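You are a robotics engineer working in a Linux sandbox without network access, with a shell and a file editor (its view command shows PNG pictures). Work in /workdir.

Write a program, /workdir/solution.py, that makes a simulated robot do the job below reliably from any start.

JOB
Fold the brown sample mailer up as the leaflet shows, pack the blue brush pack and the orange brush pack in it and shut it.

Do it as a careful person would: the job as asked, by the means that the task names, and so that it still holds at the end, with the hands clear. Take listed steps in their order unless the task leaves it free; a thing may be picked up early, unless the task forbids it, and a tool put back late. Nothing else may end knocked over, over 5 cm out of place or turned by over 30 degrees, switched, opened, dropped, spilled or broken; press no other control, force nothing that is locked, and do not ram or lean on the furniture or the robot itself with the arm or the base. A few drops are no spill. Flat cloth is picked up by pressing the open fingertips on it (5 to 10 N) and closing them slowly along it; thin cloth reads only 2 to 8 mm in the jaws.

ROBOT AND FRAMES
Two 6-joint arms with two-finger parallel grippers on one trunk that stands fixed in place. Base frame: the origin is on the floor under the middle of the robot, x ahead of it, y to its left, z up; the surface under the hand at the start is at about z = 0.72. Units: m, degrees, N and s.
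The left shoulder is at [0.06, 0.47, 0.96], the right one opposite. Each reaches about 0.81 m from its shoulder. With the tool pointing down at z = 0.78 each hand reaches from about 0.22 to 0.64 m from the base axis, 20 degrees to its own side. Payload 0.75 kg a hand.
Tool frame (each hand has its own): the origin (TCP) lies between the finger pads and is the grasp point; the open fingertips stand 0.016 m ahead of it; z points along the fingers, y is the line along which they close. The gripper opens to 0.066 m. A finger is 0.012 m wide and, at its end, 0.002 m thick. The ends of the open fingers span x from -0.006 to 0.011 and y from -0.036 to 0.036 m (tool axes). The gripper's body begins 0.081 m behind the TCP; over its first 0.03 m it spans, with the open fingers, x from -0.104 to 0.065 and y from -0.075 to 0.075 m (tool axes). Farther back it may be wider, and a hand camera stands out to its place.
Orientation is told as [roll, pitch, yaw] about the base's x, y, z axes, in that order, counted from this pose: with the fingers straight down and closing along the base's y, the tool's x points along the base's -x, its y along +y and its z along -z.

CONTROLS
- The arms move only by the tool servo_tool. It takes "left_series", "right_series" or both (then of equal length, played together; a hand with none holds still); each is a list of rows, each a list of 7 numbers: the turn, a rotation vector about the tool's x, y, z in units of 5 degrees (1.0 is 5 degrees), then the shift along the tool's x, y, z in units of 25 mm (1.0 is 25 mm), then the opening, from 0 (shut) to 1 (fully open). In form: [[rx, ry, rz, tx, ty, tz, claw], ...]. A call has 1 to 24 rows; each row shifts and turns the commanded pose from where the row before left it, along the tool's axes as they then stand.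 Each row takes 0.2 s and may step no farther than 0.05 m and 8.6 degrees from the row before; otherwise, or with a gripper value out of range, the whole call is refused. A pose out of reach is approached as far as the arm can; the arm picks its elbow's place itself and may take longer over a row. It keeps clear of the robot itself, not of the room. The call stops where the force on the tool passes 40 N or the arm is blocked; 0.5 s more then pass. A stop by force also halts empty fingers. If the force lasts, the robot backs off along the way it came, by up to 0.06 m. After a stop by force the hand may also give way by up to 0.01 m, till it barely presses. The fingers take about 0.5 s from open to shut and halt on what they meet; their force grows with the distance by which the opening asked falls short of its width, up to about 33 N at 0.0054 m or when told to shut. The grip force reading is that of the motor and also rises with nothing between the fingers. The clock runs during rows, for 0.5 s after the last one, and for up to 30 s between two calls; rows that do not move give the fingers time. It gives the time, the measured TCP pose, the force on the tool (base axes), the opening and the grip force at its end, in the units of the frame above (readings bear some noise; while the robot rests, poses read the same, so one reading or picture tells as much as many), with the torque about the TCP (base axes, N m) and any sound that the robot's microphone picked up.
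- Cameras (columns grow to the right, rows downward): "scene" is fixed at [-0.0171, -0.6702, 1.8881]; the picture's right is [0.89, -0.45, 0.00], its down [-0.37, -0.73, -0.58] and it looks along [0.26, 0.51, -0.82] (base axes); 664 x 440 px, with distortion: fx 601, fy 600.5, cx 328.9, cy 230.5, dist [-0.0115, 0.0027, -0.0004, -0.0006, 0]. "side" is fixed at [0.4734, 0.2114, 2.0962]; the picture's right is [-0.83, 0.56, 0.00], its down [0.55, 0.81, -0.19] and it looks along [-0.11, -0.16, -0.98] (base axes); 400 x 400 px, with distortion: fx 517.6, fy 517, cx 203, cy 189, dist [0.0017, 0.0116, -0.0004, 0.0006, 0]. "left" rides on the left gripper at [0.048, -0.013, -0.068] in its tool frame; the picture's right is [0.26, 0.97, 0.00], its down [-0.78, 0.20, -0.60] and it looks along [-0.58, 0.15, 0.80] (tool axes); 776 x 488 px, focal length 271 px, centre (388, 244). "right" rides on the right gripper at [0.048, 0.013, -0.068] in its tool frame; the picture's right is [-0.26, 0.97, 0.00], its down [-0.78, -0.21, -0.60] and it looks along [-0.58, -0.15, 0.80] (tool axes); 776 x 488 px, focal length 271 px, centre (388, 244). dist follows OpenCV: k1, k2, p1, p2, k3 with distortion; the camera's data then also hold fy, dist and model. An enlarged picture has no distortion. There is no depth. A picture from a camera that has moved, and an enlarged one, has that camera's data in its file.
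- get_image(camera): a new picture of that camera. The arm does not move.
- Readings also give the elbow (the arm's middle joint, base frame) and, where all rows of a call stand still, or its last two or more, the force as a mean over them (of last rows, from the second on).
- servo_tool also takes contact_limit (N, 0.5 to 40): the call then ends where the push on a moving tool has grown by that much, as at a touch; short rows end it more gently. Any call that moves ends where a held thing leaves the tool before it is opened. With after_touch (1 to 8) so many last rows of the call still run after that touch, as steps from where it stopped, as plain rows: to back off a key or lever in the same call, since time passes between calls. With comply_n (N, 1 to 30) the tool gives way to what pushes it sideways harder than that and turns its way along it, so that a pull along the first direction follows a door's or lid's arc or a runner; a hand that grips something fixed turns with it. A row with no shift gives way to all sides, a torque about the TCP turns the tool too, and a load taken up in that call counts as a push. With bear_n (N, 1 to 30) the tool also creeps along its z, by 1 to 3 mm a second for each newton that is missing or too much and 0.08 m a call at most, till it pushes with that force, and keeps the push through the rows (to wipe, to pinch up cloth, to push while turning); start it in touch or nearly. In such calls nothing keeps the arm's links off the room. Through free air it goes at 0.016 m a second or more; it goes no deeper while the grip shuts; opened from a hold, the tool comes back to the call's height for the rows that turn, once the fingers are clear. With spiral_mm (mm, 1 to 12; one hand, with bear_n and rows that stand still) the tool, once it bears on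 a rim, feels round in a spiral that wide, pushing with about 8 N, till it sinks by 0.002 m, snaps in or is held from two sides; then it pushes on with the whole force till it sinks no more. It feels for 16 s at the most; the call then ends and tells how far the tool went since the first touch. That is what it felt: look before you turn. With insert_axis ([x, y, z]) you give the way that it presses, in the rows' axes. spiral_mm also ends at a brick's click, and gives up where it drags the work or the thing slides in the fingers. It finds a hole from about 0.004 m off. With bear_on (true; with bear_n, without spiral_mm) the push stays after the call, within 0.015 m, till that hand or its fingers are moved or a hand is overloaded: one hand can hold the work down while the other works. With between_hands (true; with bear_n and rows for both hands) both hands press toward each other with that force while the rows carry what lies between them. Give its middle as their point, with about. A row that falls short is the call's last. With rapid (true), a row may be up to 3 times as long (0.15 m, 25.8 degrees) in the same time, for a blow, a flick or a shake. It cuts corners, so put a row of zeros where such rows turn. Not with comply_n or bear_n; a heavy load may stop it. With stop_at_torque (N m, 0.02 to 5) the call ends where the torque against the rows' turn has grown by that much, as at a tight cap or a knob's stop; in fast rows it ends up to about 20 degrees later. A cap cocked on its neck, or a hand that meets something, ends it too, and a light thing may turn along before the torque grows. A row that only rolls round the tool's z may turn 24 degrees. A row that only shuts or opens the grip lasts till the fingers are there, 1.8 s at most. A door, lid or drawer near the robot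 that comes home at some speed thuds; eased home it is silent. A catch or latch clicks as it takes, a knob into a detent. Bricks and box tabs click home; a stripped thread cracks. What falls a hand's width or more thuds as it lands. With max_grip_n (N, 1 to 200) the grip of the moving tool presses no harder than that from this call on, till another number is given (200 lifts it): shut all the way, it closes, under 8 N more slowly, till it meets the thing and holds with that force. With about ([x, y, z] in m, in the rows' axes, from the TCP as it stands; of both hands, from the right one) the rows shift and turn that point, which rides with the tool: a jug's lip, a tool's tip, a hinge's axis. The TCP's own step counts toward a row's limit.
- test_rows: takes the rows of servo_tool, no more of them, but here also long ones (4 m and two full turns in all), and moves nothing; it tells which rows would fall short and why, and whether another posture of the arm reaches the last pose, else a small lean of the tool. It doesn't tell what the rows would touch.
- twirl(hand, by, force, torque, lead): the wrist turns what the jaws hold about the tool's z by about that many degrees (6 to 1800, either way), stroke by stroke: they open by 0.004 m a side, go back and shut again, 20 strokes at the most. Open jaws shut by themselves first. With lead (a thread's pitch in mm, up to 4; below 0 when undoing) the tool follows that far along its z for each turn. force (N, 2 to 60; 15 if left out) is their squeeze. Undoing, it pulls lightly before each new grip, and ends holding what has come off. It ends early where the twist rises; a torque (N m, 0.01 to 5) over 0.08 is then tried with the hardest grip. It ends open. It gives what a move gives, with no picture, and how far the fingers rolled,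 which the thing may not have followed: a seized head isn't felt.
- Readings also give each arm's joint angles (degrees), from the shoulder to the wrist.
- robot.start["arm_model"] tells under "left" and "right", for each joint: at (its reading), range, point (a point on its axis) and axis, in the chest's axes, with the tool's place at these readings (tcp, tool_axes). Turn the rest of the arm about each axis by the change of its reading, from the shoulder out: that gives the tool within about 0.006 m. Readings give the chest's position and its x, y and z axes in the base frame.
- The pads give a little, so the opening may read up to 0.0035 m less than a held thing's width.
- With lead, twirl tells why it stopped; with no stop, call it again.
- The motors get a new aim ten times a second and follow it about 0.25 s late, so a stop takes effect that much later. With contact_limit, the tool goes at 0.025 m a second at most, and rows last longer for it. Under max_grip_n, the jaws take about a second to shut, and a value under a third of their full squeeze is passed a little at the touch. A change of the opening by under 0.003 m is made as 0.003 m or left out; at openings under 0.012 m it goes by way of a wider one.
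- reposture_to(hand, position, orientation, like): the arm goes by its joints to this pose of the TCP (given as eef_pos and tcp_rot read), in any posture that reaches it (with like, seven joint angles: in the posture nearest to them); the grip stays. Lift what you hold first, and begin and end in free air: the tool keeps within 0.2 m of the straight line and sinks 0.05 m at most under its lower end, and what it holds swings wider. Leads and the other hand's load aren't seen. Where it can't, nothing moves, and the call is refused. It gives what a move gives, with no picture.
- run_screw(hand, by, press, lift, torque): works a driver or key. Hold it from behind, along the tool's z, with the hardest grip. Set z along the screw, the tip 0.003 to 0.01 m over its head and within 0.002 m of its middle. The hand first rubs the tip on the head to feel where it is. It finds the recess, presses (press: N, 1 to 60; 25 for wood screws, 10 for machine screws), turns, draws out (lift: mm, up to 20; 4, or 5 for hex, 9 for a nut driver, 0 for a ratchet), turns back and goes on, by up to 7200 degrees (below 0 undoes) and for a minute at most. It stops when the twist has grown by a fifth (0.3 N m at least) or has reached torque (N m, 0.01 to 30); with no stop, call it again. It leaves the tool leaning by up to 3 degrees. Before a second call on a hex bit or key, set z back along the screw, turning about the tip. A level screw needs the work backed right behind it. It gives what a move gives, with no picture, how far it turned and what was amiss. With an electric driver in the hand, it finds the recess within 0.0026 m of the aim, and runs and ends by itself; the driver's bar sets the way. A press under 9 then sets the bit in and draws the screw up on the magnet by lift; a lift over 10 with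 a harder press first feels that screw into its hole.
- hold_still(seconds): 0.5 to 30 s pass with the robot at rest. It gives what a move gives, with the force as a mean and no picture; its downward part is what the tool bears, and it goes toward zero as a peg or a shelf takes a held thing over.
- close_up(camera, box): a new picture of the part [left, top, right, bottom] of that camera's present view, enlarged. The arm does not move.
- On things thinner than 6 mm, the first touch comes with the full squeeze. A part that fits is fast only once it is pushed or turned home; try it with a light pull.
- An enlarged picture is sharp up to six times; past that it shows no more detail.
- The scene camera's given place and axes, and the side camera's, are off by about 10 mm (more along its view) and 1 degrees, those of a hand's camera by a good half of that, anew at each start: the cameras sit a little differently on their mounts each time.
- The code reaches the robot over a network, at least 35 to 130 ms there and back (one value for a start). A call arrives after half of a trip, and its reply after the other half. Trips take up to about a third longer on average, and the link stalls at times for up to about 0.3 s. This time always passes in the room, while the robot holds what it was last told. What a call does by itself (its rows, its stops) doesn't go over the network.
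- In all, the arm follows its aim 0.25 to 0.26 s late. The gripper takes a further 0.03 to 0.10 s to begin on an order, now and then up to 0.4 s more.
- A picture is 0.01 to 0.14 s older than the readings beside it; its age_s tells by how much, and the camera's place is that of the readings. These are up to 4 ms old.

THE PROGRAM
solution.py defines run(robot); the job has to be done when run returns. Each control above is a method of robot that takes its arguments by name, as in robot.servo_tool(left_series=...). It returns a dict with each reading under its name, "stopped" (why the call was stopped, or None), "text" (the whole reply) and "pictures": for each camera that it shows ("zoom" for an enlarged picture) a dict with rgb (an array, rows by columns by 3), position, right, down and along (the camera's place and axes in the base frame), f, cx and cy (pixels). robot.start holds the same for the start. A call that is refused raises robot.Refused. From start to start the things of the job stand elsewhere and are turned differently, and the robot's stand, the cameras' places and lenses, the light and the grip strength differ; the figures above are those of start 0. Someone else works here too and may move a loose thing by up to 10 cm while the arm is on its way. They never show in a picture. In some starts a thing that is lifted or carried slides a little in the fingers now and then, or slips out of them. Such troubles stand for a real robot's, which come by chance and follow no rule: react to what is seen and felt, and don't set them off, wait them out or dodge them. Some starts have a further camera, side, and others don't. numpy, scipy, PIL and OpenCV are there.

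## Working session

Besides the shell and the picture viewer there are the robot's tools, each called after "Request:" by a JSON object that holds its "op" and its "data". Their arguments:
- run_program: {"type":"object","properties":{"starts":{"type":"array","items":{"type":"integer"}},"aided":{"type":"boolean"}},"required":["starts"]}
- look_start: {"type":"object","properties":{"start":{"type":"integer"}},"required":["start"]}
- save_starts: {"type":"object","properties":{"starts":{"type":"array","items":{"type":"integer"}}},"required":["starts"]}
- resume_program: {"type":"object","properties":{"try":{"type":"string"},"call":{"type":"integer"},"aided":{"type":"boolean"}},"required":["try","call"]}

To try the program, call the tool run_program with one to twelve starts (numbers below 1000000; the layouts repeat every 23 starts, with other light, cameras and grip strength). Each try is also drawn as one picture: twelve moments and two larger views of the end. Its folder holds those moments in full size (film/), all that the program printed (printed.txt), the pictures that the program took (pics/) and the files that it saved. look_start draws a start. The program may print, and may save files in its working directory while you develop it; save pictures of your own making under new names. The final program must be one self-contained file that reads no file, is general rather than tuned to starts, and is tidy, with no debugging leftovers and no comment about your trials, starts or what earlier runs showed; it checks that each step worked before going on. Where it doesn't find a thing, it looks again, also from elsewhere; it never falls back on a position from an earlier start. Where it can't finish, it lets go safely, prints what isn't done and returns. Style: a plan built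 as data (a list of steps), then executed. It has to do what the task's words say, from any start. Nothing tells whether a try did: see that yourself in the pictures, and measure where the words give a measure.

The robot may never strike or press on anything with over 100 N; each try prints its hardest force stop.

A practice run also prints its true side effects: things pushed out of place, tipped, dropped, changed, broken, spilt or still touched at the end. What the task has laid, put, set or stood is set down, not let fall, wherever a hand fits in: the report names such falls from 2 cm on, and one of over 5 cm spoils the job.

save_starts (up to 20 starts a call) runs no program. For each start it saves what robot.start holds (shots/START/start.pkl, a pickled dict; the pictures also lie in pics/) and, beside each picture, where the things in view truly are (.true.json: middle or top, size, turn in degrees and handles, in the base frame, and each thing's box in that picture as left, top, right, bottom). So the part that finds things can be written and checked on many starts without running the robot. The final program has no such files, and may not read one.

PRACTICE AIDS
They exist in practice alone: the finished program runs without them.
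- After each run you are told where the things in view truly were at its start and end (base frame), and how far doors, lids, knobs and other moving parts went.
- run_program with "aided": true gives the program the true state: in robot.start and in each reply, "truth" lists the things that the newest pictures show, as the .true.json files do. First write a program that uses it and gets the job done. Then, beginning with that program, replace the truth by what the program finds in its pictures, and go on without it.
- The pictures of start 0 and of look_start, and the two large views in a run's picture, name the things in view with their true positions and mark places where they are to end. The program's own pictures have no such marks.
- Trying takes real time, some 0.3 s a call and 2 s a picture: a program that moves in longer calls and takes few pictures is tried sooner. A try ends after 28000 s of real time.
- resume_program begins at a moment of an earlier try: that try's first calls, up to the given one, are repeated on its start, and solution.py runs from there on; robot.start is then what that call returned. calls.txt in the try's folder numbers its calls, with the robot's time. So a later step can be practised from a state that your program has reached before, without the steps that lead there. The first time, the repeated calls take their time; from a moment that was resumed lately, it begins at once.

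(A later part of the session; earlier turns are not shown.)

```bash
cd /workdir/dev && cat motion.py plan.py
```

```text
import re
SAG=np.array([0,0.2,0.13,0.3,0.3,0]); PLAY=np.array([0.19,0.45,0.1,0.22,0.27,0.22]); PLAY_LOAD=np.array([0,0.1,0.1,0,0,0])
KP=np.array([2.7,4.8,4.5,1.5,2.8,0.5])
MOUNT={'left':(np.array([0.0475,-0.0126,-0.0687]),ex([-0.5440,-0.4179,1.2643])),'right':(np.array([0.0475,0.0126,-0.0674]),ex([-0.4483,-0.5819,1.7593]))}
LOW,HIGH=np.array([-170,-100,25,-171,-101,-171]),np.array([170,67,170,170,123,171])
HANDS=('left','right'); SIDE={'left':1,'right':-1}; OTHER={'left':'right','right':'left'}; TABLE=0.72
OFFLINE=False
class Short(Exception): pass
def load(h,q,F):
    p,R,J=fk(h,q,True); p=p+R[:,2]*0.016
    return np.array([np.cross(ax,p-o)@F for o,ax in J])
def attitude(body,mount):
    z=-unit(body); x=-unit(mount-z*np.dot(mount,z)); return np.stack([x,np.cross(z,x),z],1)
class Arm:
    def __init__(s,h): s.h=h; s.cal=np.zeros(12); s.side=np.zeros(6); s.offset=np.array([0,0.15,-0.1,0,0,0]); s.bear=np.zeros(3); s.shots=[]; s.cast=None
    def read(s,r):
        h=s.h; s.rp,s.rR=np.array(r[h+'_eef_pos']),rpy2R(r[h+'_tcp_rot']); told=np.delete(r[h+'_joint angles'],2); s.q=ik(h,s.rp,s.rR,told[4]<0)
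        if abs(told[4])<6 or s.q is None or abs(s.q-told).max()>3: s.q=told
        s.width=r[h+'_grip_width']*1000; s.force=np.array(r[h+'_wrist_force']); s.torque=np.array(r[h+'_wrist_torque']); s.grip=r[h+'_gripper_force']
    @property
    def pose(s): return fk(s.h,s.q+s.cal[:6])
    def camera(s,q=None):
        p,R=fk(s.h,(s.q if q is None else q)+s.cal[:6]); return R@ex(s.cal[6:9])@MOUNT[s.h][1],p+R@(MOUNT[s.h][0]+s.cal[9:12])
    def joints(s,p,R,near):
        """the joint angles for a pose that lie nearest to others"""
        Q=[q-s.cal[:6] for q in (ik(s.h,p,R,flip) for flip in (False,True)) if q is not None]
        if not Q: raise Short('%s out of reach'%s.h)
        q=min(Q,key=lambda q:np.abs(q-near).sum())
        if (q<LOW).any() or (q>HIGH).any(): raise Short('%s joint limit %s'%(s.h,q.round()))
        return q
    def between(s,start,end,u):
        """joint angles on the straight way between two poses; a nearly straight wrist turns evenly instead"""
        (p,R,_,q),(p1,R1,_,q1)=start,end; even=q+(q1-q)*u; p=p+(p1-p)*u
        if q[4]*q1[4]>0 and min(abs(q[4]),abs(q1[4]))>15 and abs(q1-q)[3]<60: return s.joints(p,R@ex(rv(R.T@R1)*u),even)
        for _ in range(2):
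            at,_,J=fk(s.h,even+s.cal[:6],True); even[:3]+=np.degrees(np.linalg.lstsq(np.array([np.cross(ax,at-o) for o,ax in J[:3]]).T,p-at,rcond=0.05)[0])
        return even
    def order(s,q):
        g=gravity(s.h,q); return q-SAG*g-s.offset+(PLAY+PLAY_LOAD*abs(g))*s.side+load(s.h,q,s.bear)/KP
class Rig:
    def __init__(s,robot):
        s.r=robot; s.heard=''; s.holder=None; s.latched=set(); s.arm={h:Arm(h) for h in HANDS}; s.T={}; s.n=0; s.take(robot.start)
        for a in s.arm.values(): a.claw=min(66,a.width); a.goal=a.pose; a.qg=a.q.copy(); a.cmd=(a.rp,a.rR); a.qc=a.q.copy()
    def take(s,r):
        s.last=r; s.heard+=''.join(re.findall('heard.*',r['text']))
        for a in s.arm.values(): a.read(r)
        s.upd(r); odd(r)
    def swing(s,h,q,depth=0):
        """go straight to these joint angles"""
        a=s.arm[h]; a.side=np.clip(a.side+(q-a.q)/0.5,-1,1); a.bear=np.zeros(3)
        try: s.aim(h,a.order(q))
        except s.r.Refused as why:
            print('   refused',why)
            if depth>1: raise Short(str(why))
            s.swing(h,(a.q+q)/2,depth+1); s.swing(h,q,depth+1)
        a.goal=fk(h,q+a.cal[:6]); a.qg=q
    def aim(s,h,q):
        a=s.arm[h]; p,R=fk(h,q); s.take(s.r.reposture_to(hand=h,position=p.tolist(),orientation=R2rpy(R).tolist(),like=[*q[:2],0,*q[2:]])); a.cmd=p,R; a.qc=q
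    def send(s,orders,rest=2,resume=True,**kw):
        """orders: hand -> list of (joint order, opening), all of one length"""
        hands=list(orders); steps=list(zip(*orders.values())); steps+=steps[-1:]*rest; slipped=False
        while steps:
            ser={h:[] for h in hands}; owner=[]; cmd={h:s.arm[h].cmd for h in hands}
            for i,step in enumerate(steps):
                ends={h:fk(h,q) for h,(q,_) in zip(hands,step)}
                n=int(1+max(max(np.linalg.norm(p-cmd[h][0])/0.046,np.linalg.norm(rv(cmd[h][1].T@R))/0.143) for h,(p,R) in ends.items()))
                if len(owner)+n>24: break
                for h,(q,c) in zip(hands,step):
                    (p,R),(p1,R1)=cmd[h],ends[h]; turn=rv(R.T@R1)/n
                    for k in range(n):
                        ser[h].append(np.round([*np.degrees(turn)/5,*R.T@(p1-p)/n/0.025,np.clip(c/66,0,1)],7).tolist()); R=R@ex(turn)
                cmd=ends; owner+=[i]*n
            before={h:(a.rp,a.rR) for h,a in s.arm.items() if h not in hands}
            s.take(s.r.servo_tool(**{h+'_series':v for h,v in ser.items()},**kw)); why=s.last['stopped']; done=owner[-1]
            if why:
                row=re.search(r'row (\d+)',why); done=owner[min(int(row[1]),len(owner))-1] if row else done
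            for h,(q,c) in zip(hands,steps[done]): a=s.arm[h]; a.cmd=cmd[h]; a.claw=c; a.qc=q
            if why and 'held thing left' in why:
                slipped=True; steps=steps[done:]*resume
                for h,pose in before.items(): a=s.arm[h]; a.cmd=pose; s.send({h:[(a.qc,a.claw)]},rest=0)
                for h in hands: s.aim(h,s.arm[h].qc)
            elif why or 'out of reach' in s.last['text']: raise Short(why)
            else: steps=steps[done+1:]
        return slipped
    def move(s,step=0.01,ang=4,free=False,soft=0.1,kw={},**paths):
        tracks={h:[] for h in paths}; at={h:(*s.arm[h].goal,s.arm[h].claw,s.arm[h].qg) for h in paths}
        for i in range(max(map(len,paths.values()))):
            to={h:w[min(i,len(w)-1)] for h,w in paths.items()}; to={h:(*w[:3],s.arm[h].joints(*w[:2],w[3] if len(w)>3 else at[h][3])) for h,w in to.items()}
            n=int(1+max(max(np.linalg.norm(p1-p)/step,np.degrees(np.linalg.norm(rv(R.T@R1)))/ang,abs(c1-c)/2000/step,abs(q1-q).max()/10) for (p,R,c,q),(p1,R1,c1,q1) in zip(at.values(),to.values())))
            for h in paths:
                tracks[h]+=[(s.arm[h].between(at[h],to[h],u),at[h][2]+(to[h][2]-at[h][2])*u) for u in np.arange(1,n+1)/n]
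            at=to
        orders={h:[] for h in paths}
        for h in paths:
            a=s.arm[h]; was=a.qg if a.bear.any() else a.q; a.goal=at[h][:2]; a.qg=at[h][3]
            for q,c in tracks[h]:
                a.side=np.clip(a.side+(q-was)/soft,-1,1); was=q; orders[h].append((a.order(q),c))
        s.send(orders,**kw)
        if free:
            for h in paths: a=s.arm[h]; a.offset+=0.3*np.clip(a.q-a.qg,-0.4,0.4)*(abs(a.side)>0.99)
    def here(s,h,shift=(0,0,0),back=0,width=None):
        a=s.arm[h]; p,R=a.goal; return p+(s.M@shift-R[:,2]*back)/1000,R,a.claw if width is None else width
    def settle(s,*hands,tol=0.001,tries=4):
        for _ in range(tries):
            todo={h:[s.here(h)] for h in hands if np.linalg.norm(s.arm[h].pose[0]-s.arm[h].goal[0])>tol}
            if not todo: break
            s.move(free=True,**todo)
    def press(s,tries=5,**forces):
        """lean on what the fingertips meet, with about this force (base axes)"""
        for _ in range(tries):
            orders={}; was={h:s.arm[h].pose[0] for h in forces}
            for h,F in forces.items():
                a=s.arm[h]; a.bear=np.array(F,float); a.side=np.clip(load(h,a.q,a.bear)/0.4,-1,1); orders[h]=[(a.order(a.q),a.claw)]
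            s.send(orders)
            for h in list(forces):
                a=s.arm[h]; a.goal=a.pose; a.qg=a.q.copy()
                if (a.pose[0]-was[h])@unit(forces[h])<0.0006: del forces[h]
            if not forces: break
    def ease(s,h,bear,width,rows=6,share=0.5,**kw):
        """gently take the weight off fingertips that stand on something"""
        a=s.arm[h]; a.goal=a.pose; a.qg=a.q.copy(); a.bear=np.array(bear,float); a.side=share*np.clip(load(h,a.q,UPWARD*5)/0.4,-1,1); dq=a.order(a.q)-a.qc
        s.send({h:[(a.qc+dq*k/rows,width) for k in range(1,rows+1)]},**kw)
    def finger(s,h,way):
        """where the tip of the finger on that side is (mm, mailer frame)"""
        a=s.arm[h]; p,R=a.pose; return (p+R@[0.004,np.sign(R[:,1]@s.M@way)*a.width/2000,0.016]-s.c)@s.M*1000
    def jaws(s,h,width,force=200): a=s.arm[h]; s.send({h:[(a.qc,width)]},max_grip_n=force)
    def wait(s,t): s.take(s.r.hold_still(seconds=t))
    def tip(s,P,body,mount,width=0,finger=None):
        R=s.M@attitude(body,np.array(mount,float)); side=0 if finger is None else np.sign(R[:,1]@s.M@finger)
        return s.c+(s.M@P-R@[4,side*width/2,16])/1000,R,width
    def on(s,panel,angles,P,body,mount,width=0,finger=None):
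        Rs,ts=panel_frames(angles); R,t=Rs[NAMES.index(panel)],ts[NAMES.index(panel)]
        return s.tip(R@P+t*1000,R@body,R@mount,width,None if finger is None else R@finger)
    # ---- development aids
    def upd(s,r):
        for t in r.get('truth') or []: s.T[t['name'].replace('brown sample mailer','').strip()]=t
    def look(s):
        m=s.T['']; g=getattr(s,'gauge',np.zeros(3)); s.M=ex([0,0,np.radians(m['yaw']+90+g[2])]); s.c=np.array([*(m['centre'][:2]+g[:2]),TABLE])
        s.ang={k:s.T[v]['now'] if v in s.T else 0 for k,v in LONG.items()}
    def keep(s,view,cam):
        s.n+=1; pickle.dump(dict(call=s.r.n,cam=cam,f=view.f,centre=view.centre,R=view.R,p=view.p,T=dict(s.T),tag=s.tag,wanted=getattr(s,'wanted',()),gauge=getattr(s,'gauge',None),arms={h:dict(q=a.q,cal=a.cal,width=a.width,cast=a.cast) for h,a in s.arm.items()},pose=pose_of(s) if hasattr(s,'c') else None,ang=dict(s.ang)),open('k%03d.pkl'%s.r.n,'wb'))
    def compare(s):
        m=s.T['']; s.gauge=np.r_[(s.c-m['centre'])[:2],(np.degrees(rv(s.M)[2])-m['yaw']-90+180)%360-180]; print('   vs truth',((s.c-m['centre'])[:2]*1000).round(1),round((np.degrees(rv(s.M)[2])-m['yaw']-90+180)%360-180,1),*[(a.cal*np.repeat([1,1,57.3,1000],3)).round(1) for a in s.arm.values()])
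    def tipnow(s,h):
        a=s.arm[h]; p,R=a.pose; return ((p+R@np.array([0.004,0,0.016])-s.c)@s.M*1000).round(0).astype(int)
    def st(s,h): a=s.arm[h]; return '%s%s F%s w%.0f'%(h[0],s.tipnow(h),(a.force@s.M).round(0).astype(int),a.width)
    def angles(s):
        m=s.T['']; A={k:s.T[v]['now'] for k,v in LONG.items() if v in s.T}; old=getattr(s,'told',{}); ch={k:v for k,v in A.items() if abs(v-old.get(k,0))>0.9}; s.told={**old,**ch}
        return ' '.join('%s=%.0f'%kv for kv in ch.items())+' |m %s %.0f t%d'%(((np.array(m['centre'])+getattr(s,'gauge',np.zeros(3))*[1,1,0]-s.c)@s.M*1000).round().astype(int)[:2],(m['yaw']+90-np.degrees(rv(s.M)[2])+180)%360-180,m['tilt'])
    def note(s,tag,*hands,**view):
        print(tag,*[s.st(h) for h in hands],s.angles(),s.r.report() if OFFLINE else '')
        if view and OFFLINE: s.r.view(tag,**view)
    def shot(s,tag,cam='scene',half=0.2,at=(0,0,60)):
        if OFFLINE: return
        if cam in('scene','side'):
            s.r.start['pictures']=s.r.start.get('pictures') or {}
            if cam not in s.r.start['pictures']: s.r.start['pictures'][cam]=s.r.get_image(camera=cam)['pictures'][cam]
            r=zoom_at(s.r,cam,s.c+s.M@at/1000,half)
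        else: r=s.r.get_image(camera=cam)
        s.upd(r); pic=r['pictures'].get('zoom') or r['pictures'][cam]; s.n+=1
        Image.fromarray(pic['rgb']).save('v%02d_%s_%s.png'%(s.n,tag,cam))
        pickle.dump(dict(pic={k:v for k,v in pic.items() if k!='rgb'},T=s.T,cam=cam,q={h:a.q for h,a in s.arm.items()},cal={h:a.cal for h,a in s.arm.items()},w={h:a.width for h,a in s.arm.items()},c=s.c,M=s.M),open('v%02d_%s_%s.pkl'%(s.n,tag,cam),'wb'))
LONG={'front':'front wall','back':'back wall','lid':'lid','tuck':'tuck flap'}
for n,s in (('L','left'),('R','right')):
    for k,v in dict(fear='front ear',bear='back ear',wing='lid wing',outer='outer wall',top='wall top',inner='inner wall').items(): LONG[k+n]=s+' '+v
sin=lambda a:np.sin(np.radians(a)); cos=lambda a:np.cos(np.radians(a))
UPWARD=np.array([0,0,1.])
from scipy.ndimage import distance_transform_edt
from scipy.spatial import cKDTree
import os
OUTSIDE=np.array([distance_transform_edt(m==0) for m in MASKS],np.float32)
def edges(*spans,step=14):
    G=np.stack(np.meshgrid(*[np.linspace(a,b,max(2,int((b-a)/step)+1)) for a,b in spans],indexing='ij'),-1); k=np.zeros(G.shape[:3],int)
    k[[0,-1]]+=1; k[:,[0,-1]]+=1; k[:,:,[0,-1]]+=1; return G[k>=2]
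def hand_points(h,width=0):
    y=-13*SIDE[h]; P=[edges((-30,30),(-76,76),(-100,-70)),edges((-104,-30),(-24,24),(-135,-81)),edges((30,66),(y-14,y+14),(-95,-72)),edges((-30,30),(-40,40),(-280,-130),step=30)]
    for t in np.arange(78,21,-8):
        x0,x1,y=[np.interp(t,[0,20,56,66],v) for v in ((-1,-9,-24,-28),(9,16,30,34),(2,10.6,26,26))]; P.insert(0,[(x,s*(y+width/2),16-t) for x in (x0,4,x1) for s in (1,-1)])
    return np.vstack(P)
def clearance(P,angles,pushed=(),nearest=24,spare=5):
    """how far sets of points (mm, mailer frame) keep from the raised panels, and how deep they reach through the pushed one"""
    Rs,ts=panel_frames(angles); d=P[...,2].copy(); through=np.zeros(len(P))
    for n,R,t,out in zip(NAMES,Rs,ts*1000,OUTSIDE):
        if R[2,2]>0.99 and t[2]<8 and n not in pushed: continue
        q=(P-t)@R; u=q[...,:2]+[130,240]; c=np.clip(u,0,[419,479]); beside=out[c[...,0].astype(int),c[...,1].astype(int)]+np.abs(u-c).sum(-1)
        if n in pushed: through=np.maximum(through,np.where((beside<2)&(q[...,2]<12),q[...,2]+2,0).max(1))
        else:
            d=np.minimum(d,np.hypot(beside,q[...,2])+np.where(np.arange(P.shape[1])<nearest,spare,0))
            depth=np.where(beside<1,q[...,2],0)[:,nearest:]; through=np.maximum(through,np.minimum(depth.max(1),-depth.min(1)))
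    return d.min(-1),np.maximum(through,0)
def edge_gap(p,R,angles):
    """how far the cut edges keep from the body of hands at these poses (mm, mailer frame)"""
    Rs,ts=panel_frames(angles); E=(np.einsum('nij,nj->ni',Rs[S_PANEL],S_POINT)+ts[S_PANEL])[S_HINGE<0][::2]*1000; q=(E[E[:,2]>12]-p[:,None])@R
    return np.min([np.linalg.norm(np.maximum(abs(q-middle)-half,0),axis=-1).min(1,initial=99) for middle,half in (((0,0,-85),(30,76,15)),((48,0,-84),(18,27,12)),((-67,0,-108),(37,24,27)),((0,0,-190),(30,40,90)))],axis=0)
def ikv(h,p,R,flip):
    sg=SIDE[h]; w=p-HAND*R[:,:,2]-[.06,.47*sg,.96]
    az=np.arctan2(w[:,1],w[:,0]); r=np.hypot(w[:,0],w[:,1]); c=(r*r+w[:,2]**2-UP*UP-FORE*FORE)/(2*UP*FORE); e=np.arccos(np.clip(c,-1,1)); a=np.arctan2(r,w[:,2])-np.arctan2(FORE*np.sin(e),UP+FORE*np.cos(e))
    Q=Rot.from_euler('ZY',np.stack([az,a+e],1)).as_matrix().transpose(0,2,1)@R
    q6=np.arccos(np.clip(Q[:,2,2],-1,1)); q5=np.arctan2(Q[:,1,2],Q[:,0,2]); q7=np.arctan2(Q[:,2,1],-Q[:,2,0])
    if flip: q5,q6,q7=q5-np.sign(q5)*np.pi,-q6,q7-np.sign(q7)*np.pi
    return np.degrees(np.stack([-sg*az,a,e,-sg*q5,q6,-q7*sg],1))+[0,-BEND,BEND,0,0,0]
def room(b,h,p,R):
    """joint angles for poses, in both postures of the wrist, and how many degrees they have to spare"""
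    q=np.vstack([ikv(h,p,R,flip) for flip in (False,True)])-b.arm[h].cal[:6]; p,R=fkv(h,q)[:2]; B=p[:,None]+BODY@R.transpose(0,2,1)
    return q,np.minimum.reduce([(q-LOW).min(1),(HIGH-q).min(1),600*np.maximum(B[...,0]-0.179,B[...,2]-0.855).min(1)])
def room_near(b,h,p,R,near):
    """the same, in whichever posture lies nearer to given joint angles"""
    q,spare=room(b,h,p,R); own=np.arange(len(q)); other=np.roll(own,len(p)); k=np.where(np.abs(q-near).sum(1)<np.abs(q[other]-near).sum(1),own,other)
    return q[k],spare[k]
def tilted(t,az): return ex(np.radians(t)*np.array([-sin(az),cos(az),0]))
ATTITUDES=np.array([tilted(t,az)@attitude(UPWARD,np.array([cos(r),sin(r),0])) for t in range(0,66,8) for az in np.linspace(0,360,int(30*sin(t))+1,endpoint=False) for r in range(0,360,20)])
def steer(b,h,stations,keep=600,rigid=False,holding=False,turn=50):
    """for each station (poses, opening, angles, pushed panel, dislike) pick the pose that keeps the hand clear and the joints free"""
    p,R=b.arm[OTHER[h]].goal; other=cKDTree(((p-b.c)*1000+hand_points(OTHER[h],b.arm[OTHER[h]].claw)@R.T)@b.M); trail=[]; dbg=[]
    for p,R,width,angles,pushed,dislike in stations:
        q,spare=room(b,h,p,R)
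        if len(trail) in (0,len(stations)-1) and not holding: spare=np.minimum(spare,room_near(b,h,p+UPWARD*0.07-R[:,:,2]*0.035,R,q)[1])
        q,spare,i=q[spare>0],spare[spare>0],np.nonzero(spare>0)[0]%len(p)
        if not len(i): raise Short('no way for the %s hand'%h)
        each,k=np.unique(i,return_inverse=True); at,axes=(p[each]-b.c)@b.M*1000,b.M.T@R[each]; P=at[:,None]+hand_points(h,width)@axes.transpose(0,2,1)
        angles={**b.ang,**angles}; gap,through=clearance(P,angles,pushed); apart=other.query(P[:,::3],distance_upper_bound=60)[0].min(1)
        for sway in angles.get('sway',(0,)): gap=np.minimum(gap,edge_gap(at,axes,{**angles,'back':angles['back']+sway}))
        cost=(np.maximum(14-gap,0)/3)**2+(through/2)**2+(np.maximum(14-P[:,24:,2].min(1),0)/1.2)**2+(np.maximum(30-apart,0)/4)**2
        cost=cost[k]+(np.maximum(12-spare,0)/4)**2+(dislike+np.zeros(len(p)))[i]
        if trail:
            links=total[:,None]+(((last[:,None]-q[None]).astype(np.float32)/20)**2).sum(-1)+1e3*(faced.reshape(-1,9)@R[i].reshape(-1,9).T<1+2*cos(turn)-1e-3)+1e4*rigid*(trail[-1][0][:,None]!=i)
            came=links.argmin(0); cost=cost+links.min(0)
        else: came=i*0; cost=cost+(((b.arm[h].qg-q)/(3 if holding else 150))**2).sum(-1)
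        best=np.argsort(cost)[:keep]; total,last,faced=cost[best],q[best],R[i[best]]; trail.append((i[best],came[best],last,gap[k][best])); dbg.append(np.c_[through[k],P[:,24:,2].min(1)[k],apart[k].clip(0,99),spare][best])
    j=0; way=[]; gaps=[]; more=[]
    for (i,came,q,gap),st in zip(trail[::-1],stations[::-1]): way.insert(0,(st[0][i[j]],st[1][i[j]],st[2],q[j])); gaps.insert(0,int(gap[j])); more.insert(0,np.r_[q[j],gap[j],dbg.pop()[j]]); j=came[j]
    b.cost=total[0]
    if not getattr(b,'quiet',0): print('   steer %.0f'%total[0],gaps,*['(%.0f,%.0f,%.0f)'%(np.degrees(np.arccos(-R[2,2])),np.degrees(np.arctan2(-R[1,2],-R[0,2])),np.degrees(np.arctan2(-R[1,0],-R[0,0]))) for R in [b.M.T@w[1] for w in way[::3]]])
    if os.environ.get('Q'): print('q gap through low apart spare',np.array(more).round().astype(int),sep='\n')
    return way
def poke(b,P,angles,pushed,dislike=0):
    """a station for the shut fingertips at P, in any attitude"""
    R=b.M@ATTITUDES; return b.c+(b.M@P-R@[4,0,16])/1000,R,0,angles,pushed,dislike
def point(panel,angles,P):
    Rs,ts=panel_frames(angles); i=NAMES.index(panel); return Rs[i]@P+ts[i]*1000
def leaned(b,P,body,across,width,angles,pushed=(),most=40,dislike=0,scale=25,pivot=0,step=8):
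    """a station for the finger on the side 'across' at P; the hand may lean about the line along which it closes"""
    across=unit(across); leans=np.arange(-most,most+1,step); side=np.cross(body,across); turns=[ex(across*np.radians(t)) for t in leans]
    ws=[b.tip(P-pivot*side*(side@turn@body),turn@body,turn@side*m,width,across) for turn in turns for m in (1,-1)]
    return np.array([w[0] for w in ws]),np.array([w[1] for w in ws]),width,angles,pushed,np.repeat((leans/scale)**2,2)+dislike
def carried(b,station,route):
    """the stations that one becomes as the mailer follows a route"""
    p,R=station[:2]
    return [(c+(p-b.c)@b.M@M.T,M@b.M.T@R,0,dict.fromkeys(HINGES,0),(),0) for M,c in map(turned,route)]
```

```bash
cd /workdir/dev && cat lib0.py kin.py model.py; ls
```

```text
import numpy as np, json, pickle, cv2
from scipy.spatial.transform import Rotation as Rot
from PIL import Image
np.set_printoptions(precision=4,suppress=True,linewidth=160)
R0=np.diag([-1.,1.,-1.])
def rpy2R(r): return Rot.from_euler('xyz',r,degrees=True).as_matrix()@R0
def R2rpy(R): return Rot.from_matrix(R@R0).as_euler('xyz',degrees=True)
def rv(R): return Rot.from_matrix(R).as_rotvec()
def ex(v): return Rot.from_rotvec(v).as_matrix()
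def unit(v): v=np.asarray(v,float); return v/np.linalg.norm(v)
def odd(r):
    for l in r['text'].split('\n'):
        if not l.startswith(('left_','right_','clock','chest','left joints allow','right joints allow','stops so far')) and 'of its own' not in l: print('  !',l)
class Bot:
    def __init__(s,robot):
        s.r=robot; s.last=robot.start; s.cmd={}; s.claw={}
        for h in ('left','right'):
            s.cmd[h]=s.pose(h); s.claw[h]=min(1,s.last[h+'_grip_width']/0.066)
    def pose(s,h): return np.array(s.last[h+'_eef_pos']),rpy2R(s.last[h+'_tcp_rot'])
    def rows(s,h,wps,step=0.03,ang=7):
        p,R=s.cmd[h]; c=s.claw[h]; out=[]
        for w in wps:
            p1=p if w[0] is None else np.array(w[0],float); R1=R if w[1] is None else w[1]; c1=c if len(w)<3 or w[2] is None else w[2]
            d=rv(R.T@R1); n=int(max(1,np.ceil(np.linalg.norm(p1-p)/step),np.ceil(np.degrees(np.linalg.norm(d))/ang)))
            dp=(p1-p)/n
            for i in range(n):
                out.append(list(np.degrees(d/n)/5)+list(R.T@dp/0.025)+[c1]); R=R@ex(d/n); p=p+dp
            c=c1
        s.cmd[h]=(p,R); s.claw[h]=c
        return out
    def go(s,left=None,right=None,step=0.03,ang=7,**kw):
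        ser={h:s.rows(h,w,step,ang) for h,w in (('left',left),('right',right)) if w}
        n=max(len(v) for v in ser.values())
        for h,v in ser.items(): v+= [[0]*6+[v[-1][6]]]*(n-len(v))
        for i in range(0,n,24):
            s.last=s.r.servo_tool(**{h+'_series':[[float(x) for x in r] for r in v[i:i+24]] for h,v in ser.items()},**kw)
            odd(s.last)
            if 'out of reach' in s.last['text']: raise RuntimeError('short')
            if s.last['stopped']: break
        return s.last
    def err(s,h):
        p,R=s.pose(h); pc,Rc=s.cmd[h]
        return 'err mm %s deg %s F %s'%(np.round((p-pc)*1000,1),np.round(np.degrees(rv(R@Rc.T)),1),s.last[h+'_wrist_force'])
def proj(pic,P):
    d=np.asarray(P)-pic['position']; z=d@pic['along']
    return np.stack([pic['cx']+pic['f']*(d@pic['right'])/z,pic['cy']+pic['f']*(d@pic['down'])/z],-1)
def zoom_at(robot,cam,P,half):
    pic=robot.start['pictures'][cam]; u=proj(pic,P); h,w=pic['rgb'].shape[:2]
    r=half*pic['f']/((P-pic['position'])@pic['along']); ry=r*h/w
    cx=np.clip(u[0],r,w-r); cy=np.clip(u[1],ry,h-ry)
    return robot.close_up(camera=cam,box=[int(cx-r),int(cy-ry),int(cx+r),int(cy+ry)])
def frame(z,y):
    z=unit(z); y=unit(y-z*(np.dot(y,z))); return np.stack([np.cross(y,z),y,z],1)
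UP,FORE,HAND=np.hypot(.3,.06),.3,.1997
BEND=np.degrees(np.arctan2(.06,.3))
def ik(h,p,R,flip=False):
    """joint angles (6) as read, for the wrist-down posture; None if out of reach"""
    sg=1 if h=='left' else -1
    w=np.asarray(p)-HAND*R[:,2]-[.06,.47*sg,.96]
    az=np.arctan2(w[1],w[0]); r=np.hypot(w[0],w[1]); d=np.hypot(r,w[2])
    c=(d*d-UP*UP-FORE*FORE)/(2*UP*FORE)
    if abs(c)>1: return None
    e=np.arccos(c); a=np.arctan2(r,w[2])-np.arctan2(FORE*np.sin(e),UP+FORE*np.cos(e))
    F=ex([0,0,az])@ex([0,a+e,0])   # z along the forearm
    Q=F.T@R
    q6=np.arccos(np.clip(Q[2,2],-1,1)); q5=np.arctan2(Q[1,2],Q[0,2]); q7=np.arctan2(Q[2,1],-Q[2,0])
    if flip: q5,q6,q7=q5-np.sign(q5)*np.pi,-q6,q7-np.sign(q7)*np.pi
    return np.array([-sg*np.degrees(az),np.degrees(a)-BEND,np.degrees(e)+BEND,-sg*np.degrees(q5),np.degrees(q6),-np.degrees(q7)*sg])
def fk(h,q,full=False):
    sg=1 if h=='left' else -1; a=np.radians(q); p=np.array([.06,.47*sg,.96]); R=np.eye(3); J=[]
    for ax,ang,off in (((0,0,-sg),a[0],(0,0,0)),((0,1,0),a[1],(.06,0,.3)),((0,1,0),a[2],(0,0,.3)),((0,0,-sg),a[3],(0,0,0)),((0,1,0),a[4],(0,0,HAND)),((0,0,-sg),a[5],(0,0,0))):
        J.append((p,R@ax)); R=R@ex(np.array(ax)*ang); p=p+R@off
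    return (p,R,J) if full else (p,R)
def gravity(h,q):
    """torque of gravity about each joint"""
    p,R,J=fk(h,q,True); sh,el,wr=J[1][0],J[2][0],J[4][0]
    mass=[(0.79,sh+(el-sh)*0.68,1),(0.32,el+(wr-el)*0.35,2),(0.41,el+(wr-el)*0.84,3),(0.115,wr+R[:,2]*0.047,4),(0.6,p+R@[-0.012,0,-0.095],5)]
    return np.array([sum(m*np.cross(c-o,[0,0,-9.81])@ax for m,c,k in mass if k>=j) for j,(o,ax) in enumerate(J)])
from scipy.ndimage import map_coordinates, gaussian_filter1d
THICK=0.0027
def _mirror(half): return half+[(x,-y) for x,y in half[::-1]]
def _panels():
    """name -> (parent, hinge point, hinge axis, outline); mm, on the flat blank"""
    P={'floor':(None,(0,0),(0,1),_mirror([(-51.5,93.3),(51.5,93.3)])),
       'front':('floor',(-51.5,0),(0,1),_mirror([(-51.5,90),(-113.9,90),(-113.9,11.5),(-108,10),(-103.5,4.5)])),
       'back':('floor',(51.5,0),(0,-1),_mirror([(51.5,90),(114.5,90)])),
       'lid':('back',(114.5,0),(0,-1),_mirror([(114.5,82),(214.1,82)])),
       'tuck':('lid',(214.1,0),(0,-1),_mirror([(214.1,78.6),(251,78.6),(259,77),(265.5,72.5),(270.3,66),(272,58)]))}
    for n,s in (('L',1),('R',-1)):
        def add(name,parent,y,pts): P[name+n]=(parent,(0,s*y),(s,0),[(a,s*b) for a,b in pts])
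        ear=[(54.8,90),(54.8,134),(58.8,138),(96.5,138),(111,113),(112.6,90)]
        add('fear','front',90,[(-a,b) for a,b in ear]); add('bear','back',90,ear)
        add('wing','lid',82,[(117.5,82),(118.5,91),(122,101),(128,111),(136,119.5),(147,128.5),(160,137),(189.3,137),(209,82)])
        add('outer','floor',93.3,[(-52.9,93.3),(52.9,93.3),(52.9,156.3),(-52.9,156.3)])
        add('top','outer'+n,156.3,[(-48.8,156.3),(48.8,156.3),(48.6,163),(-48.6,163)])
        add('inner','top'+n,163,[(-48.6,163),(48.6,163),(46,224.8),(10,224.8),(8.5,227.8),(-8.5,227.8),(-10,224.8),(-46,224.8)])
    return P
PANELS=_panels(); NAMES=list(PANELS); HINGES=NAMES[1:]
def rot(axis,a):
    x,y,z=axis; K=np.array([[0,-z,y],[z,0,-x],[-y,x,0.]]); return np.eye(3)+np.sin(a)*K+(1-np.cos(a))*K@K
def panel_frames(ang):
    """rotation and shift that take each panel's flat points (mid plane z=0) to the mailer's frame"""
    Rs,ts={},{}
    for n,(par,h,ax,_) in PANELS.items():
        if par is None: Rs[n],ts[n]=np.eye(3),np.array([0,0,THICK/2]); continue
        r=rot((*ax,0),np.radians(ang.get(n,0))); h=np.array([*h,0])/1000
        Rs[n]=Rs[par]@r; ts[n]=ts[par]+Rs[par]@(h-r@h)
    return np.array([Rs[n] for n in NAMES]),np.array([ts[n] for n in NAMES])
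def _samples(step=5.):
    S=[]; masks=np.zeros((len(NAMES),420,480),np.uint8)
    for i,n in enumerate(NAMES):
        poly=np.array(PANELS[n][3],float)
        cv2.fillPoly(masks[i],[np.round((poly[:,::-1]+[240,130])*16).astype(np.int32)],1,shift=4)
        sgn=np.sign(np.sum(poly[:,0]*np.roll(poly[:,1],-1)-poly[:,1]*np.roll(poly[:,0],-1)))
        loops=[(poly,sgn)]
        if n=='floor': loops+=[(np.array([(-10.9,s*87.7-2.1),(10.9,s*87.7-2.1),(10.9,s*87.7+2.1),(-10.9,s*87.7+2.1)]),-1) for s in (1,-1)]
        for pl,sg in loops:
            for a,b in zip(pl,np.roll(pl,-1,0)):
                L=np.linalg.norm(b-a); d=(b-a)/L; k=max(1,int(round(L/step)))
                for u in (np.arange(k)+.5)/k:
                    p=a+u*(b-a); hinge=-1
                    for j,m in enumerate(NAMES):
                        par,h,ax,o=PANELS[m]
                        if par and (m==n or par==n) and abs(d@ax)>.999 and abs((p-h)@[ax[1],ax[0]])<.2 and sg==sgn and pl is poly:
                            along=np.array(o)@ax
                            if along.min()<p@ax<along.max(): hinge=j
                    S.append((i,*p,*d,sg*d[1],-sg*d[0],hinge))
    S=np.array(S); z=np.zeros((len(S),1))
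    return S[:,0].astype(int),np.hstack([S[:,1:3]/1000,z]),np.hstack([S[:,3:5],z]),np.hstack([S[:,5:7],z]),S[:,7].astype(int),masks
S_PANEL,S_POINT,S_DIR,S_OUT,S_HINGE,MASKS=_samples()
def hidden(P,eye,Rs,ts,own,slack=0.002):
    """which points are hidden from the eye by a panel"""
    out=np.zeros(len(P),bool); far=np.linalg.norm(P-eye,axis=1)
    for i in range(len(NAMES)):
        e=(eye-ts[i])@Rs[i]; q=(P-ts[i])@Rs[i]
        with np.errstate(all='ignore'): u=e[2]/(e[2]-q[:,2])
        ok=(u>0)&((1-u)*far>slack)&(own!=i)
        h=np.round((e+np.where(ok,u,0)[:,None]*(q-e))[:,:2]*1000+[130,240]).astype(int)
        ok&=(h>=0).all(1)&(h<[420,480]).all(1)
        out[ok]|=MASKS[i,h[ok,0],h[ok,1]]>0
    return out
def brownness(rgb):
    g=cv2.GaussianBlur(rgb.astype(np.float32),(0,0),0.7)
    return g
CAL.pkl
all.sh
bak1
cal.pkl
cals.py
clr.py
data.py
drv.py
e1.py
e10.py
e11.py
e12.py
e13.py
e2.py
e20.py
e3.py
e4.py
e5.py
e6.py
e7.py
e8.py
e9.py
ed.py
f.sh
fit.py
flatfit.py
flt.py
g.py
geo.py
go.py
kin.py
last.sh
lay.json
lay.py
lay2.py
lay3.py
lg.sh
lib0.py
lib1.py
look.py
mk.sh
model.py
mont.py
motion.py
packs.py
plan.py
rect.py
rect2.py
region.py
rem.py
see.py
sim.py
steps.py
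steps_old1.py
steps_old2.py
steps_old3.py
t.py
t10.py
t11.py
t12.py
t13.py
t14.py
t2.py
t20.py
t21.py
t22.py
t23.py
t24.py
t3.py
t4.py
t5.py
t6.py
t7.py
t8.py
t9.py
top.py
track.py
true_poses.npy
x1.py
x2.py
x3.py
x4.py
x5.py
x6.py
x7.py
x8.py
```

```bash
cd /workdir/dev && cat see.py look.py
```

```text
from scipy.optimize import least_squares
from scipy.spatial import ConvexHull
from scipy.linalg import block_diag
PACKS=('blue brush pack','orange brush pack')
def block(xs,ys,zs): return np.array([(x,y,z) for x in xs for y in ys for z in zs],float)
def finger_parts(width):
    """convex parts of both fingers (mm, tool frame)"""
    tip=np.vstack([block((-1,10),(0,2),(16,)),block((-9,14),(0,10.6),(-4,)),block((-24,21),(2,27),(-40,))])
    root=np.vstack([block((-24,24),(2,26),(-34,)),block((-26,26),(2,33),(-46,-72))])
    return [(P+[0,width/2,0])*[1,s,1] for P in (tip,root) for s in (1,-1)]
def arm_parts(a,q=None):
    """convex parts of an arm (m, base frame)"""
    p,R,J=fk(a.h,(a.q if q is None else q)+a.cal[:6],True); y=-13*SIDE[a.h]
    hand=finger_parts(a.width if q is None else 66)+[block((-32,32),(-80,80),(-104,-68)),block((-108,0),(-30,30),(-150,-78)),block((20,72),(y-22,y+22),(-110,-64)),block((-45,45),(-48,48),(-240,-100))]
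    cube=block(*[(-0.05,0.05)]*3)
    return [p+P@R.T/1000 for P in hand]+[np.vstack([J[i][0]+cube,J[k][0]+cube]) for i,k in ((1,2),(2,4))]
class View:
    """a picture, the place it was taken from, and its distance map to the outline of the brown board"""
    def __init__(s,pic,R,p):
        s.f,s.centre,s.R,s.p=pic['f'],np.array([pic['cx'],pic['cy']]),R,p; s.read=R,p; s.rgb=pic['rgb']; s.size=np.array(s.rgb.shape[1::-1])
        s.log=np.log(cv2.GaussianBlur(s.rgb.astype(np.float32),(0,0),0.8)+5); s.blind=np.zeros(s.rgb.shape[:2],np.uint8)
    def pixels(s,P,pose=None):
        R,p=pose or (s.R,s.p); d=(P-p)@R
        return s.centre+s.f*d[...,:2]/np.maximum(d[...,2:],1e-3)
    def fill(s,mask,P,grow=0):
        """paint a convex body"""
        if ((P-s.p)@s.R[:,2]<0.006).any():
            P=(P[:,None,None]+(P[None]-P[:,None])[:,:,None]*np.linspace(0,0.5,12)[:,None]).reshape(-1,3); P=P[(P-s.p)@s.R[:,2]>0.006]
        if len(P)>2:
            hull=cv2.convexHull(np.round(s.pixels(P)*16).astype(np.int32)); cv2.fillConvexPoly(mask,hull,1,shift=4)
            if grow: cv2.polylines(mask,[hull],True,1,2*grow,shift=4)
    def at(s,image,uv,outside=0):
        return map_coordinates(image,[uv[...,1],uv[...,0]],order=1,cval=outside,output=np.float32)
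    def free(s,P):
        uv=s.pixels(P); return (s.at(s.blind,uv,1)==0)&((P-s.p)@s.R[:,2]>0.02)&(uv>4).all(-1)&(uv<s.size-5).all(-1)
    def cast(s):
        """the colour cast, taken from the board on the table"""
        P=block(np.arange(0.2,0.62,0.004),np.arange(-0.15,0.5,0.004),[TABLE]); uv=s.pixels(P[s.free(P)]).astype(int); c=s.log[uv[:,1],uv[:,0]]
        c=c[:,:1]-c[:,1:]; c=c[(c[:,1]>0.33)&(c[:,1]<0.8)]
        if len(c)<200: return None
        counts,bins=np.histogram(c[:,1],np.arange(0.33,0.8,0.02))
        return np.median(c[abs(c[:,1]-bins[counts.argmax()])<0.06],axis=0)-[0.19,0.45]
    def sort_colours(s,cast):
        green,s.warm=np.moveaxis(s.log[...,:1]-s.log[...,1:]-cast.astype(np.float32),-1,0)
        fits=np.minimum.reduce([s.warm-0.22,1.05-s.warm,0.16-abs(green-0.42*s.warm),s.log[...,0]-3.0])
        s.brown=cv2.morphologyEx((fits>0).astype(np.uint8),cv2.MORPH_OPEN,np.ones((3,3)))
        s.distance=distance_map(np.where(cv2.dilate(s.brown,np.ones((3,3)))>0,fits,-0.2)); s.shade=s.log[...,1].copy()
        blue=(s.warm<-0.25)&(green<-0.05)&(s.log[...,2]>3); orange=((s.warm>1.15)|(green-0.3*s.warm>0.17)&(s.warm>0.45))&(s.log[...,0]>3.5)
        s.colour={name:cv2.morphologyEx((m&(s.blind==0)).astype(np.uint8),cv2.MORPH_OPEN,np.ones((2,2))) for name,m in zip(PACKS,(blue,orange))}
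        s.vote=np.where(s.blind|blue|orange|(s.log[...,0]<3.2),0,2.*s.brown-1)[::3,::3]
    def ground(s,uv,height):
        """the points at a height that these pixels show"""
        rays=np.c_[(uv-s.centre)/s.f,np.ones(len(uv))]@s.R.T
        return s.p+rays*((height-s.p[2])/np.minimum(rays[:,2],-0.01))[:,None]
    def shows(s,P,pose,angles):
        """which points neither the robot nor the mailer hides"""
        M,c=turned(pose); return s.free(P)&~hidden((P-c)@M,(s.p-c)@M,*panel_frames(angles),np.full(len(P),-1))
def distance_map(level):
    """signed distance (px) from the border of the region where level is positive"""
    inside=cv2.morphologyEx((cv2.resize(level,None,fx=2,fy=2)>0).astype(np.uint8),cv2.MORPH_CLOSE,np.ones((5,5)))
    d=cv2.distanceTransform(1-inside,cv2.DIST_L2,5)-cv2.distanceTransform(inside,cv2.DIST_L2,5)
    return cv2.resize((d-0.5*np.sign(d))/2,None,fx=0.5,fy=0.5,interpolation=cv2.INTER_AREA).clip(-300,300)
def locate(view,mask,shapes,height,centre,reach,yaws,cell=0.004):
    """where flat shapes (mm) match a mask best: x, y, yaw, the share that matches and the share in view"""
    half=int(max(np.abs(P).max() for P in shapes)*1.3/1000/cell)+5; n=half+int(reach/cell); u=np.arange(-n,n+1)*cell
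    G=block(centre[0]+u,centre[1]+u,[height]).reshape(len(u),len(u),3); seen=view.free(G).astype(np.float32); vote=(view.at(mask,view.pixels(G))*2-1)*seen; best=(-np.inf,)
    for yaw in yaws:
        shape=np.zeros((2*half+1,)*2,np.uint8)
        for P in shapes: cv2.fillPoly(shape,[np.round((placed(P/1000,(0,0,yaw))[:,::-1]/cell+half)*16).astype(np.int32)],1,shift=4)
        template=(2.*shape-cv2.dilate(shape,np.ones((7,7)))).astype(np.float32); score=cv2.matchTemplate(vote,template,cv2.TM_CCORR)
        i,k=np.unravel_index(score.argmax(),score.shape)
        if score[i,k]>best[0]: best=score[i,k],np.array([*G[i+half,k+half,:2],yaw]),(seen[i:i+2*half+1,k:k+2*half+1]*abs(template)).sum(),abs(template).sum()
    return best[1],best[0]/max(best[2],1),best[2]/best[3]
def placed(P,pose): return P@ex([0,0,pose[2]])[:2,:2].T+pose[:2]
def turned(pose): return ex([0,0,pose[2]]),np.array([*pose[:2],TABLE])
OUTLINES=[np.array(PANELS[n][3],float) for n in NAMES]
def board_points(pose,angles,panels,P):
    """flat points of panels, in the base frame"""
    Rs,ts=panel_frames(angles); M,c=turned(pose)
    return (np.einsum('nij,nj->ni',Rs[panels],P)+ts[panels])@M.T+c
SOLIDS=[np.array([(*p,z) for p in o[ConvexHull(o).vertices] for z in (-1.35,1.35)])/1000 for o in OUTLINES]
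def silhouette(view,pose,angles):
    mask=np.zeros_like(view.blind); Rs,ts=panel_frames(angles); M,c=turned(pose)
    for P,R,t in zip(SOLIDS,Rs,ts): view.fill(mask,(P@R.T+t)@M.T+c)
    return mask
def rim(view,pose,angles):
    """the edge points (panel, flat point) that this view shows against something else than the mailer"""
    where=lambda P:board_points(pose,angles,S_PANEL,P); lift=np.array([0,0,THICK/2]); W=where(S_POINT); uv=view.pixels(W)
    along=view.pixels(where(S_POINT+S_DIR*0.001))-uv; normal=along[:,::-1]*[1,-1]/(np.linalg.norm(along,axis=1)[:,None]+1e-9)
    side=lambda P:np.sign(((view.pixels(where(P))-uv)*normal).sum(1))[:,None]
    normal=normal*side(S_POINT+S_OUT*0.001); P=S_POINT+lift*side(S_POINT+lift); uv=view.pixels(where(P)); mask=silhouette(view,pose,angles)
    keep=view.free(W)&(view.at(mask,uv+2.5*normal)<0.3)&(view.at(mask,uv+6*normal)<0.3)
    return S_PANEL[keep],P[keep]
def fit_camera(view,pose):
    """move a view's camera till the flat blank's outline fits; gives the fit's weight matrix, or None"""
    found,match,share=locate(view,view.brown,OUTLINES,TABLE,pose[:2],0.08,pose[2]+np.radians(np.arange(-12,13,2)))
    if match<0.6 or share<0.15: return None
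    (M,c),(M1,c1)=turned(pose),turned(found); view.R,view.p=M@M1.T@view.R,c+M@M1.T@(view.p-c1)
    for scale in (6,2,0.7):
        P=board_points(pose,{},*rim(view,pose,{})); pivot=P.mean(0) if len(P) else c
        moved=lambda x:(ex(x[:3])@view.R,pivot+ex(x[:3])@(view.p-pivot)+x[3:])
        fit=least_squares(lambda x:np.r_[view.at(view.distance,view.pixels(P,moved(x-1)),50),(x[:3]-1)/0.05,(x[3:]-1)/0.02],np.ones(6),loss='cauchy',f_scale=scale,x_scale=[.01]*3+[.002]*3,diff_step=1e-4,max_nfev=25)
        view.R,view.p=moved(fit.x-1)
    good=abs(fit.fun[:-6])<1.5; view.dbg='%d/%d %.2f'%(good.sum(),len(good),np.median(abs(fit.fun[:-6])))
    if good.sum()<60 or good.mean()<0.65: return None
    T=np.eye(6); T[3:,:3]=np.cross(np.eye(3),view.p-pivot).T
    spread=T@np.linalg.inv(fit.jac.T@fit.jac)@T.T+np.diag([0.001]*3+[0.0003]*3)**2
    return np.linalg.cholesky(np.linalg.inv(spread)).T

def snap(b,h):
    """a picture from a hand's camera"""
    a=b.arm[h]; reply=b.r.get_image(camera=h); b.upd(reply); view=View(reply['pictures'][h],*a.camera()); view.q=a.q.copy()
    for P in arm_parts(a)[:4]: view.fill(view.blind,P,4 if a.shots else 14)
    for P in arm_parts(b.arm[OTHER[h]]): view.fill(view.blind,P,4)
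    if a.cast is None: a.cast=view.cast()
    view.sort_colours(np.array([0.05,0.1]) if a.cast is None else a.cast); b.keep(view,h)
    return view
def solve_arms(b):
    """the joint and camera offsets of both arms, and the blank's place, that explain all shots"""
    def misfit(x):
        cals=dict(zip(HANDS,x[:24].reshape(2,12))); M,c=turned(x[24:]); out=[(x[24:]-pose_of(b))/[0.03,0.03,0.05]]
        for h,cal in cals.items():
            R0,p0=ex(cal[6:9])@MOUNT[h][1],MOUNT[h][0]+cal[9:]; out.append(cal/np.repeat([1,3,0.008,0.007],3))
            for q,Rc,pc,weight in b.arm[h].shots:
                p,R=fk(h,q+cal[:6]); out.append(weight@np.r_[rv(M.T@R@R0@Rc.T),(p+R@p0-c)@M-pc])
        return np.concatenate(out)
    scale=np.r_[np.tile(np.repeat([1,1,0.01,0.003],3),2),0.003,0.003,0.01]; x0=np.r_[b.arm['left'].cal,b.arm['right'].cal,pose_of(b)]
    x=x0+scale*(least_squares(lambda u:misfit(x0+scale*(u-1)),np.ones(len(x0)),loss='soft_l1',f_scale=1.5,diff_step=1e-3,max_nfev=20).x-1)
    for h,cal in zip(HANDS,x[:24].reshape(2,12)): a=b.arm[h]; a.cal=cal; a.goal=fk(h,a.qg+cal[:6])
    set_pose(b,x[24:])
def shots_apart(b):
    """how far (mm) the shots disagree about the blank's place"""
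    corners=block((-0.1,0.1),(-0.1,0.1),(0,)); errors=[]
    for a in b.arm.values():
        for q,Rc,pc,_ in a.shots: R,p=a.camera(q); errors.append(np.linalg.norm((corners-pc)@Rc@R.T+p-b.c-corners@b.M.T,axis=1).mean()*1000)
    b.note('shots %s'%np.round(errors,1))
    return max(errors)
def add_shot(b,h,view):
    weight=fit_camera(view,pose_of(b)); a=b.arm[h]; b.note('   shot %s %s'%(h,getattr(view,'dbg',None)))
    if weight is not None:
        T=np.kron(np.eye(2),b.M); a.shots.append((view.q,b.M.T@view.R,(view.p-b.c)@b.M,weight@T)); solve_arms(b)
def fkv(h,Q):
    """tool positions and axes, elbows and wrists for rows of joint angles"""
    sg=SIDE[h]; a=np.radians(Q); turn=lambda seq,*v:Rot.from_euler(seq,np.stack(v,1)).as_matrix()
    elbow=[.06,.47*sg,.96]+turn('ZY',-sg*a[:,0],a[:,1])@[.06,0,.3]; F=turn('ZY',-sg*a[:,0],a[:,1]+a[:,2]); wrist=elbow+F[:,:,2]*FORE
    R=F@turn('ZYZ',-sg*a[:,3],a[:,4],-sg*a[:,5]); return wrist+R[:,:,2]*HAND,R,elbow,wrist
def arm_points(b,h,Q,width):
    p,R,elbow,wrist=fkv(h,Q+b.arm[h].cal[:6]); hand=np.vstack([block((4,),(-width/2,width/2),(16,)),hand_points(h,width)]); hand=hand[hand[:,2]>-230]
    links=elbow[:,None]+(wrist-elbow)[:,None]*np.linspace(0,1,6)[:,None]
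    return np.concatenate([p[:,None]+hand@R.transpose(0,2,1)/1000,(links[:,:,None]+block(*[(-0.035,0.035)]*3)).reshape(len(Q),-1,3)],1)
def gaps(b,h,Q,width):
    """how far (mm) an arm at these joint angles keeps from everything around it"""
    P=arm_points(b,h,Q,width); x,y,z=np.moveaxis(P,-1,0); g=b.arm[OTHER[h]]; other=cKDTree(arm_points(b,g.h,g.qg[None],g.claw)[0])
    leaflet=np.maximum.reduce([b.leaflet[0]+0.25*(z-TABLE)-x,abs(y-b.leaflet[1])-0.28,z-1.08]); tray=np.maximum(np.hypot(x-b.tray[0],y-b.tray[1])-0.13,z-TABLE-0.022)
    room=np.minimum.reduce([np.maximum(x-0.16,z-0.835),leaflet,tray,np.maximum(0.53-y,z-0.83)]).min(1)*1000; apart=other.query(P[:,::3],distance_upper_bound=0.1)[0].min(1)*1000-25
    gap,through=clearance((P-b.c)@b.M*1000,b.ang,nearest=0)
    return np.minimum.reduce([room,apart,gap-through])
def travel(b,h,q,width=None,want=22):
    """go by the joints, round whatever is in the way"""
    a=b.arm[h]; width=a.claw if width is None else width; q0=a.qg
    def raised(q):
        p,R=fk(h,q+a.cal[:6]); Q,spare=room_near(b,h,p+[(0,0,0.07),(-0.03,0,0.15),(0,0.1*SIDE[h],0.1)],np.array([R]*3),q)
        return [[]]+[[v] for v in Q[:3][spare[:3]>0]]+[[np.r_[q[0],min(q[1],-5),95,q[3:]]]]
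    ways=[np.array([q0,*u,*v,q]) for u in raised(q0) for v in raised(q)]+[np.array([q0,np.r_[HOME[h],q0[3:]],np.r_[HOME[h],q[3:]],q])]
    length=lambda w:np.abs(np.diff(w,axis=0)*[2,2,2,1,1,1]).max(1).sum(); best=(-np.inf,None); ends=gaps(b,h,np.array([q0,q]),max(width,a.claw))
    for way in sorted(ways,key=length):
        Q=np.vstack([np.linspace(u,v,int(np.abs((v-u)*[3,3,3,1,1,0.7]).max()/7)+2) for u,v in zip(way,way[1:])]); tips=fkv(h,Q)[0]
        need=np.minimum(want,np.min([e-2+150*np.linalg.norm(tips-t,axis=1) for e,t in zip(ends,tips[[0,-1]])],axis=0)); spare=(gaps(b,h,Q,max(width,a.claw))-need).min()
        if spare>best[0]: best=spare,way
        if spare>=0: break
    if best[0]<-5 or len(best[1])>2: print('   travel',h,len(best[1]),'%.0f'%best[0],ends.round())
    for v in best[1][1:]: b.swing(h,v)
    if abs(width-a.claw)>1: b.jaws(h,width)
def viewpoints(b,h,targets,distances,count=500):
    """joint angles from which the hand's camera sees a target above its fingers"""
    rng=np.random.default_rng(0); R=ATTITUDES[rng.integers(len(ATTITUDES),size=8*count)]; a=b.arm[h]
    p=np.array(targets)[rng.integers(len(targets),size=len(R))]-R@unit([-0.22,0,1])*rng.choice(distances,len(R))[:,None]-R@MOUNT[h][0]
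    q,spare=room_near(b,h,p,R,a.qg); return q[:len(p)][(spare[:len(p)]>8)&(abs(q[:len(p),4])>15)][:count]
def gather(b,h,count):
    """take pictures of the flat blank in postures that differ as much as they can, and calibrate the arm from them"""
    a=b.arm[h]; Q=viewpoints(b,h,[b.c+b.M@(x,y*SIDE[h],0) for x,y in ((0,0.03),(0.04,0.1),(-0.03,0.1))],(0.17,0.21,0.26,0.32)); Q=Q[gaps(b,h,Q,66)>(30 if a.shots else 50)]
    p,R=fkv(h,Q)[:2]; apart=lambda q:np.linalg.norm((Q-q)*[3,3,3,1,1.5,0.8],axis=1); tried=[shot[0] for shot in a.shots]; want=len(tried)+count
    for _ in range(count+4):
        worth=np.min([apart(q) for q in tried],axis=0)-0.25*apart(a.qg) if a.shots else 600*p[:,2]-300*R[:,2,2]-0.5*apart(a.qg)+sum(np.minimum(apart(q),60) for q in tried)
        tried.append(Q[worth.argmax()])
        try: travel(b,h,tried[-1],66,30)
        except Short: continue
        add_shot(b,h,snap(b,h))
        if len(a.shots)==want: return
    raise Short('the %s camera does not find the flat mailer'%h)
```

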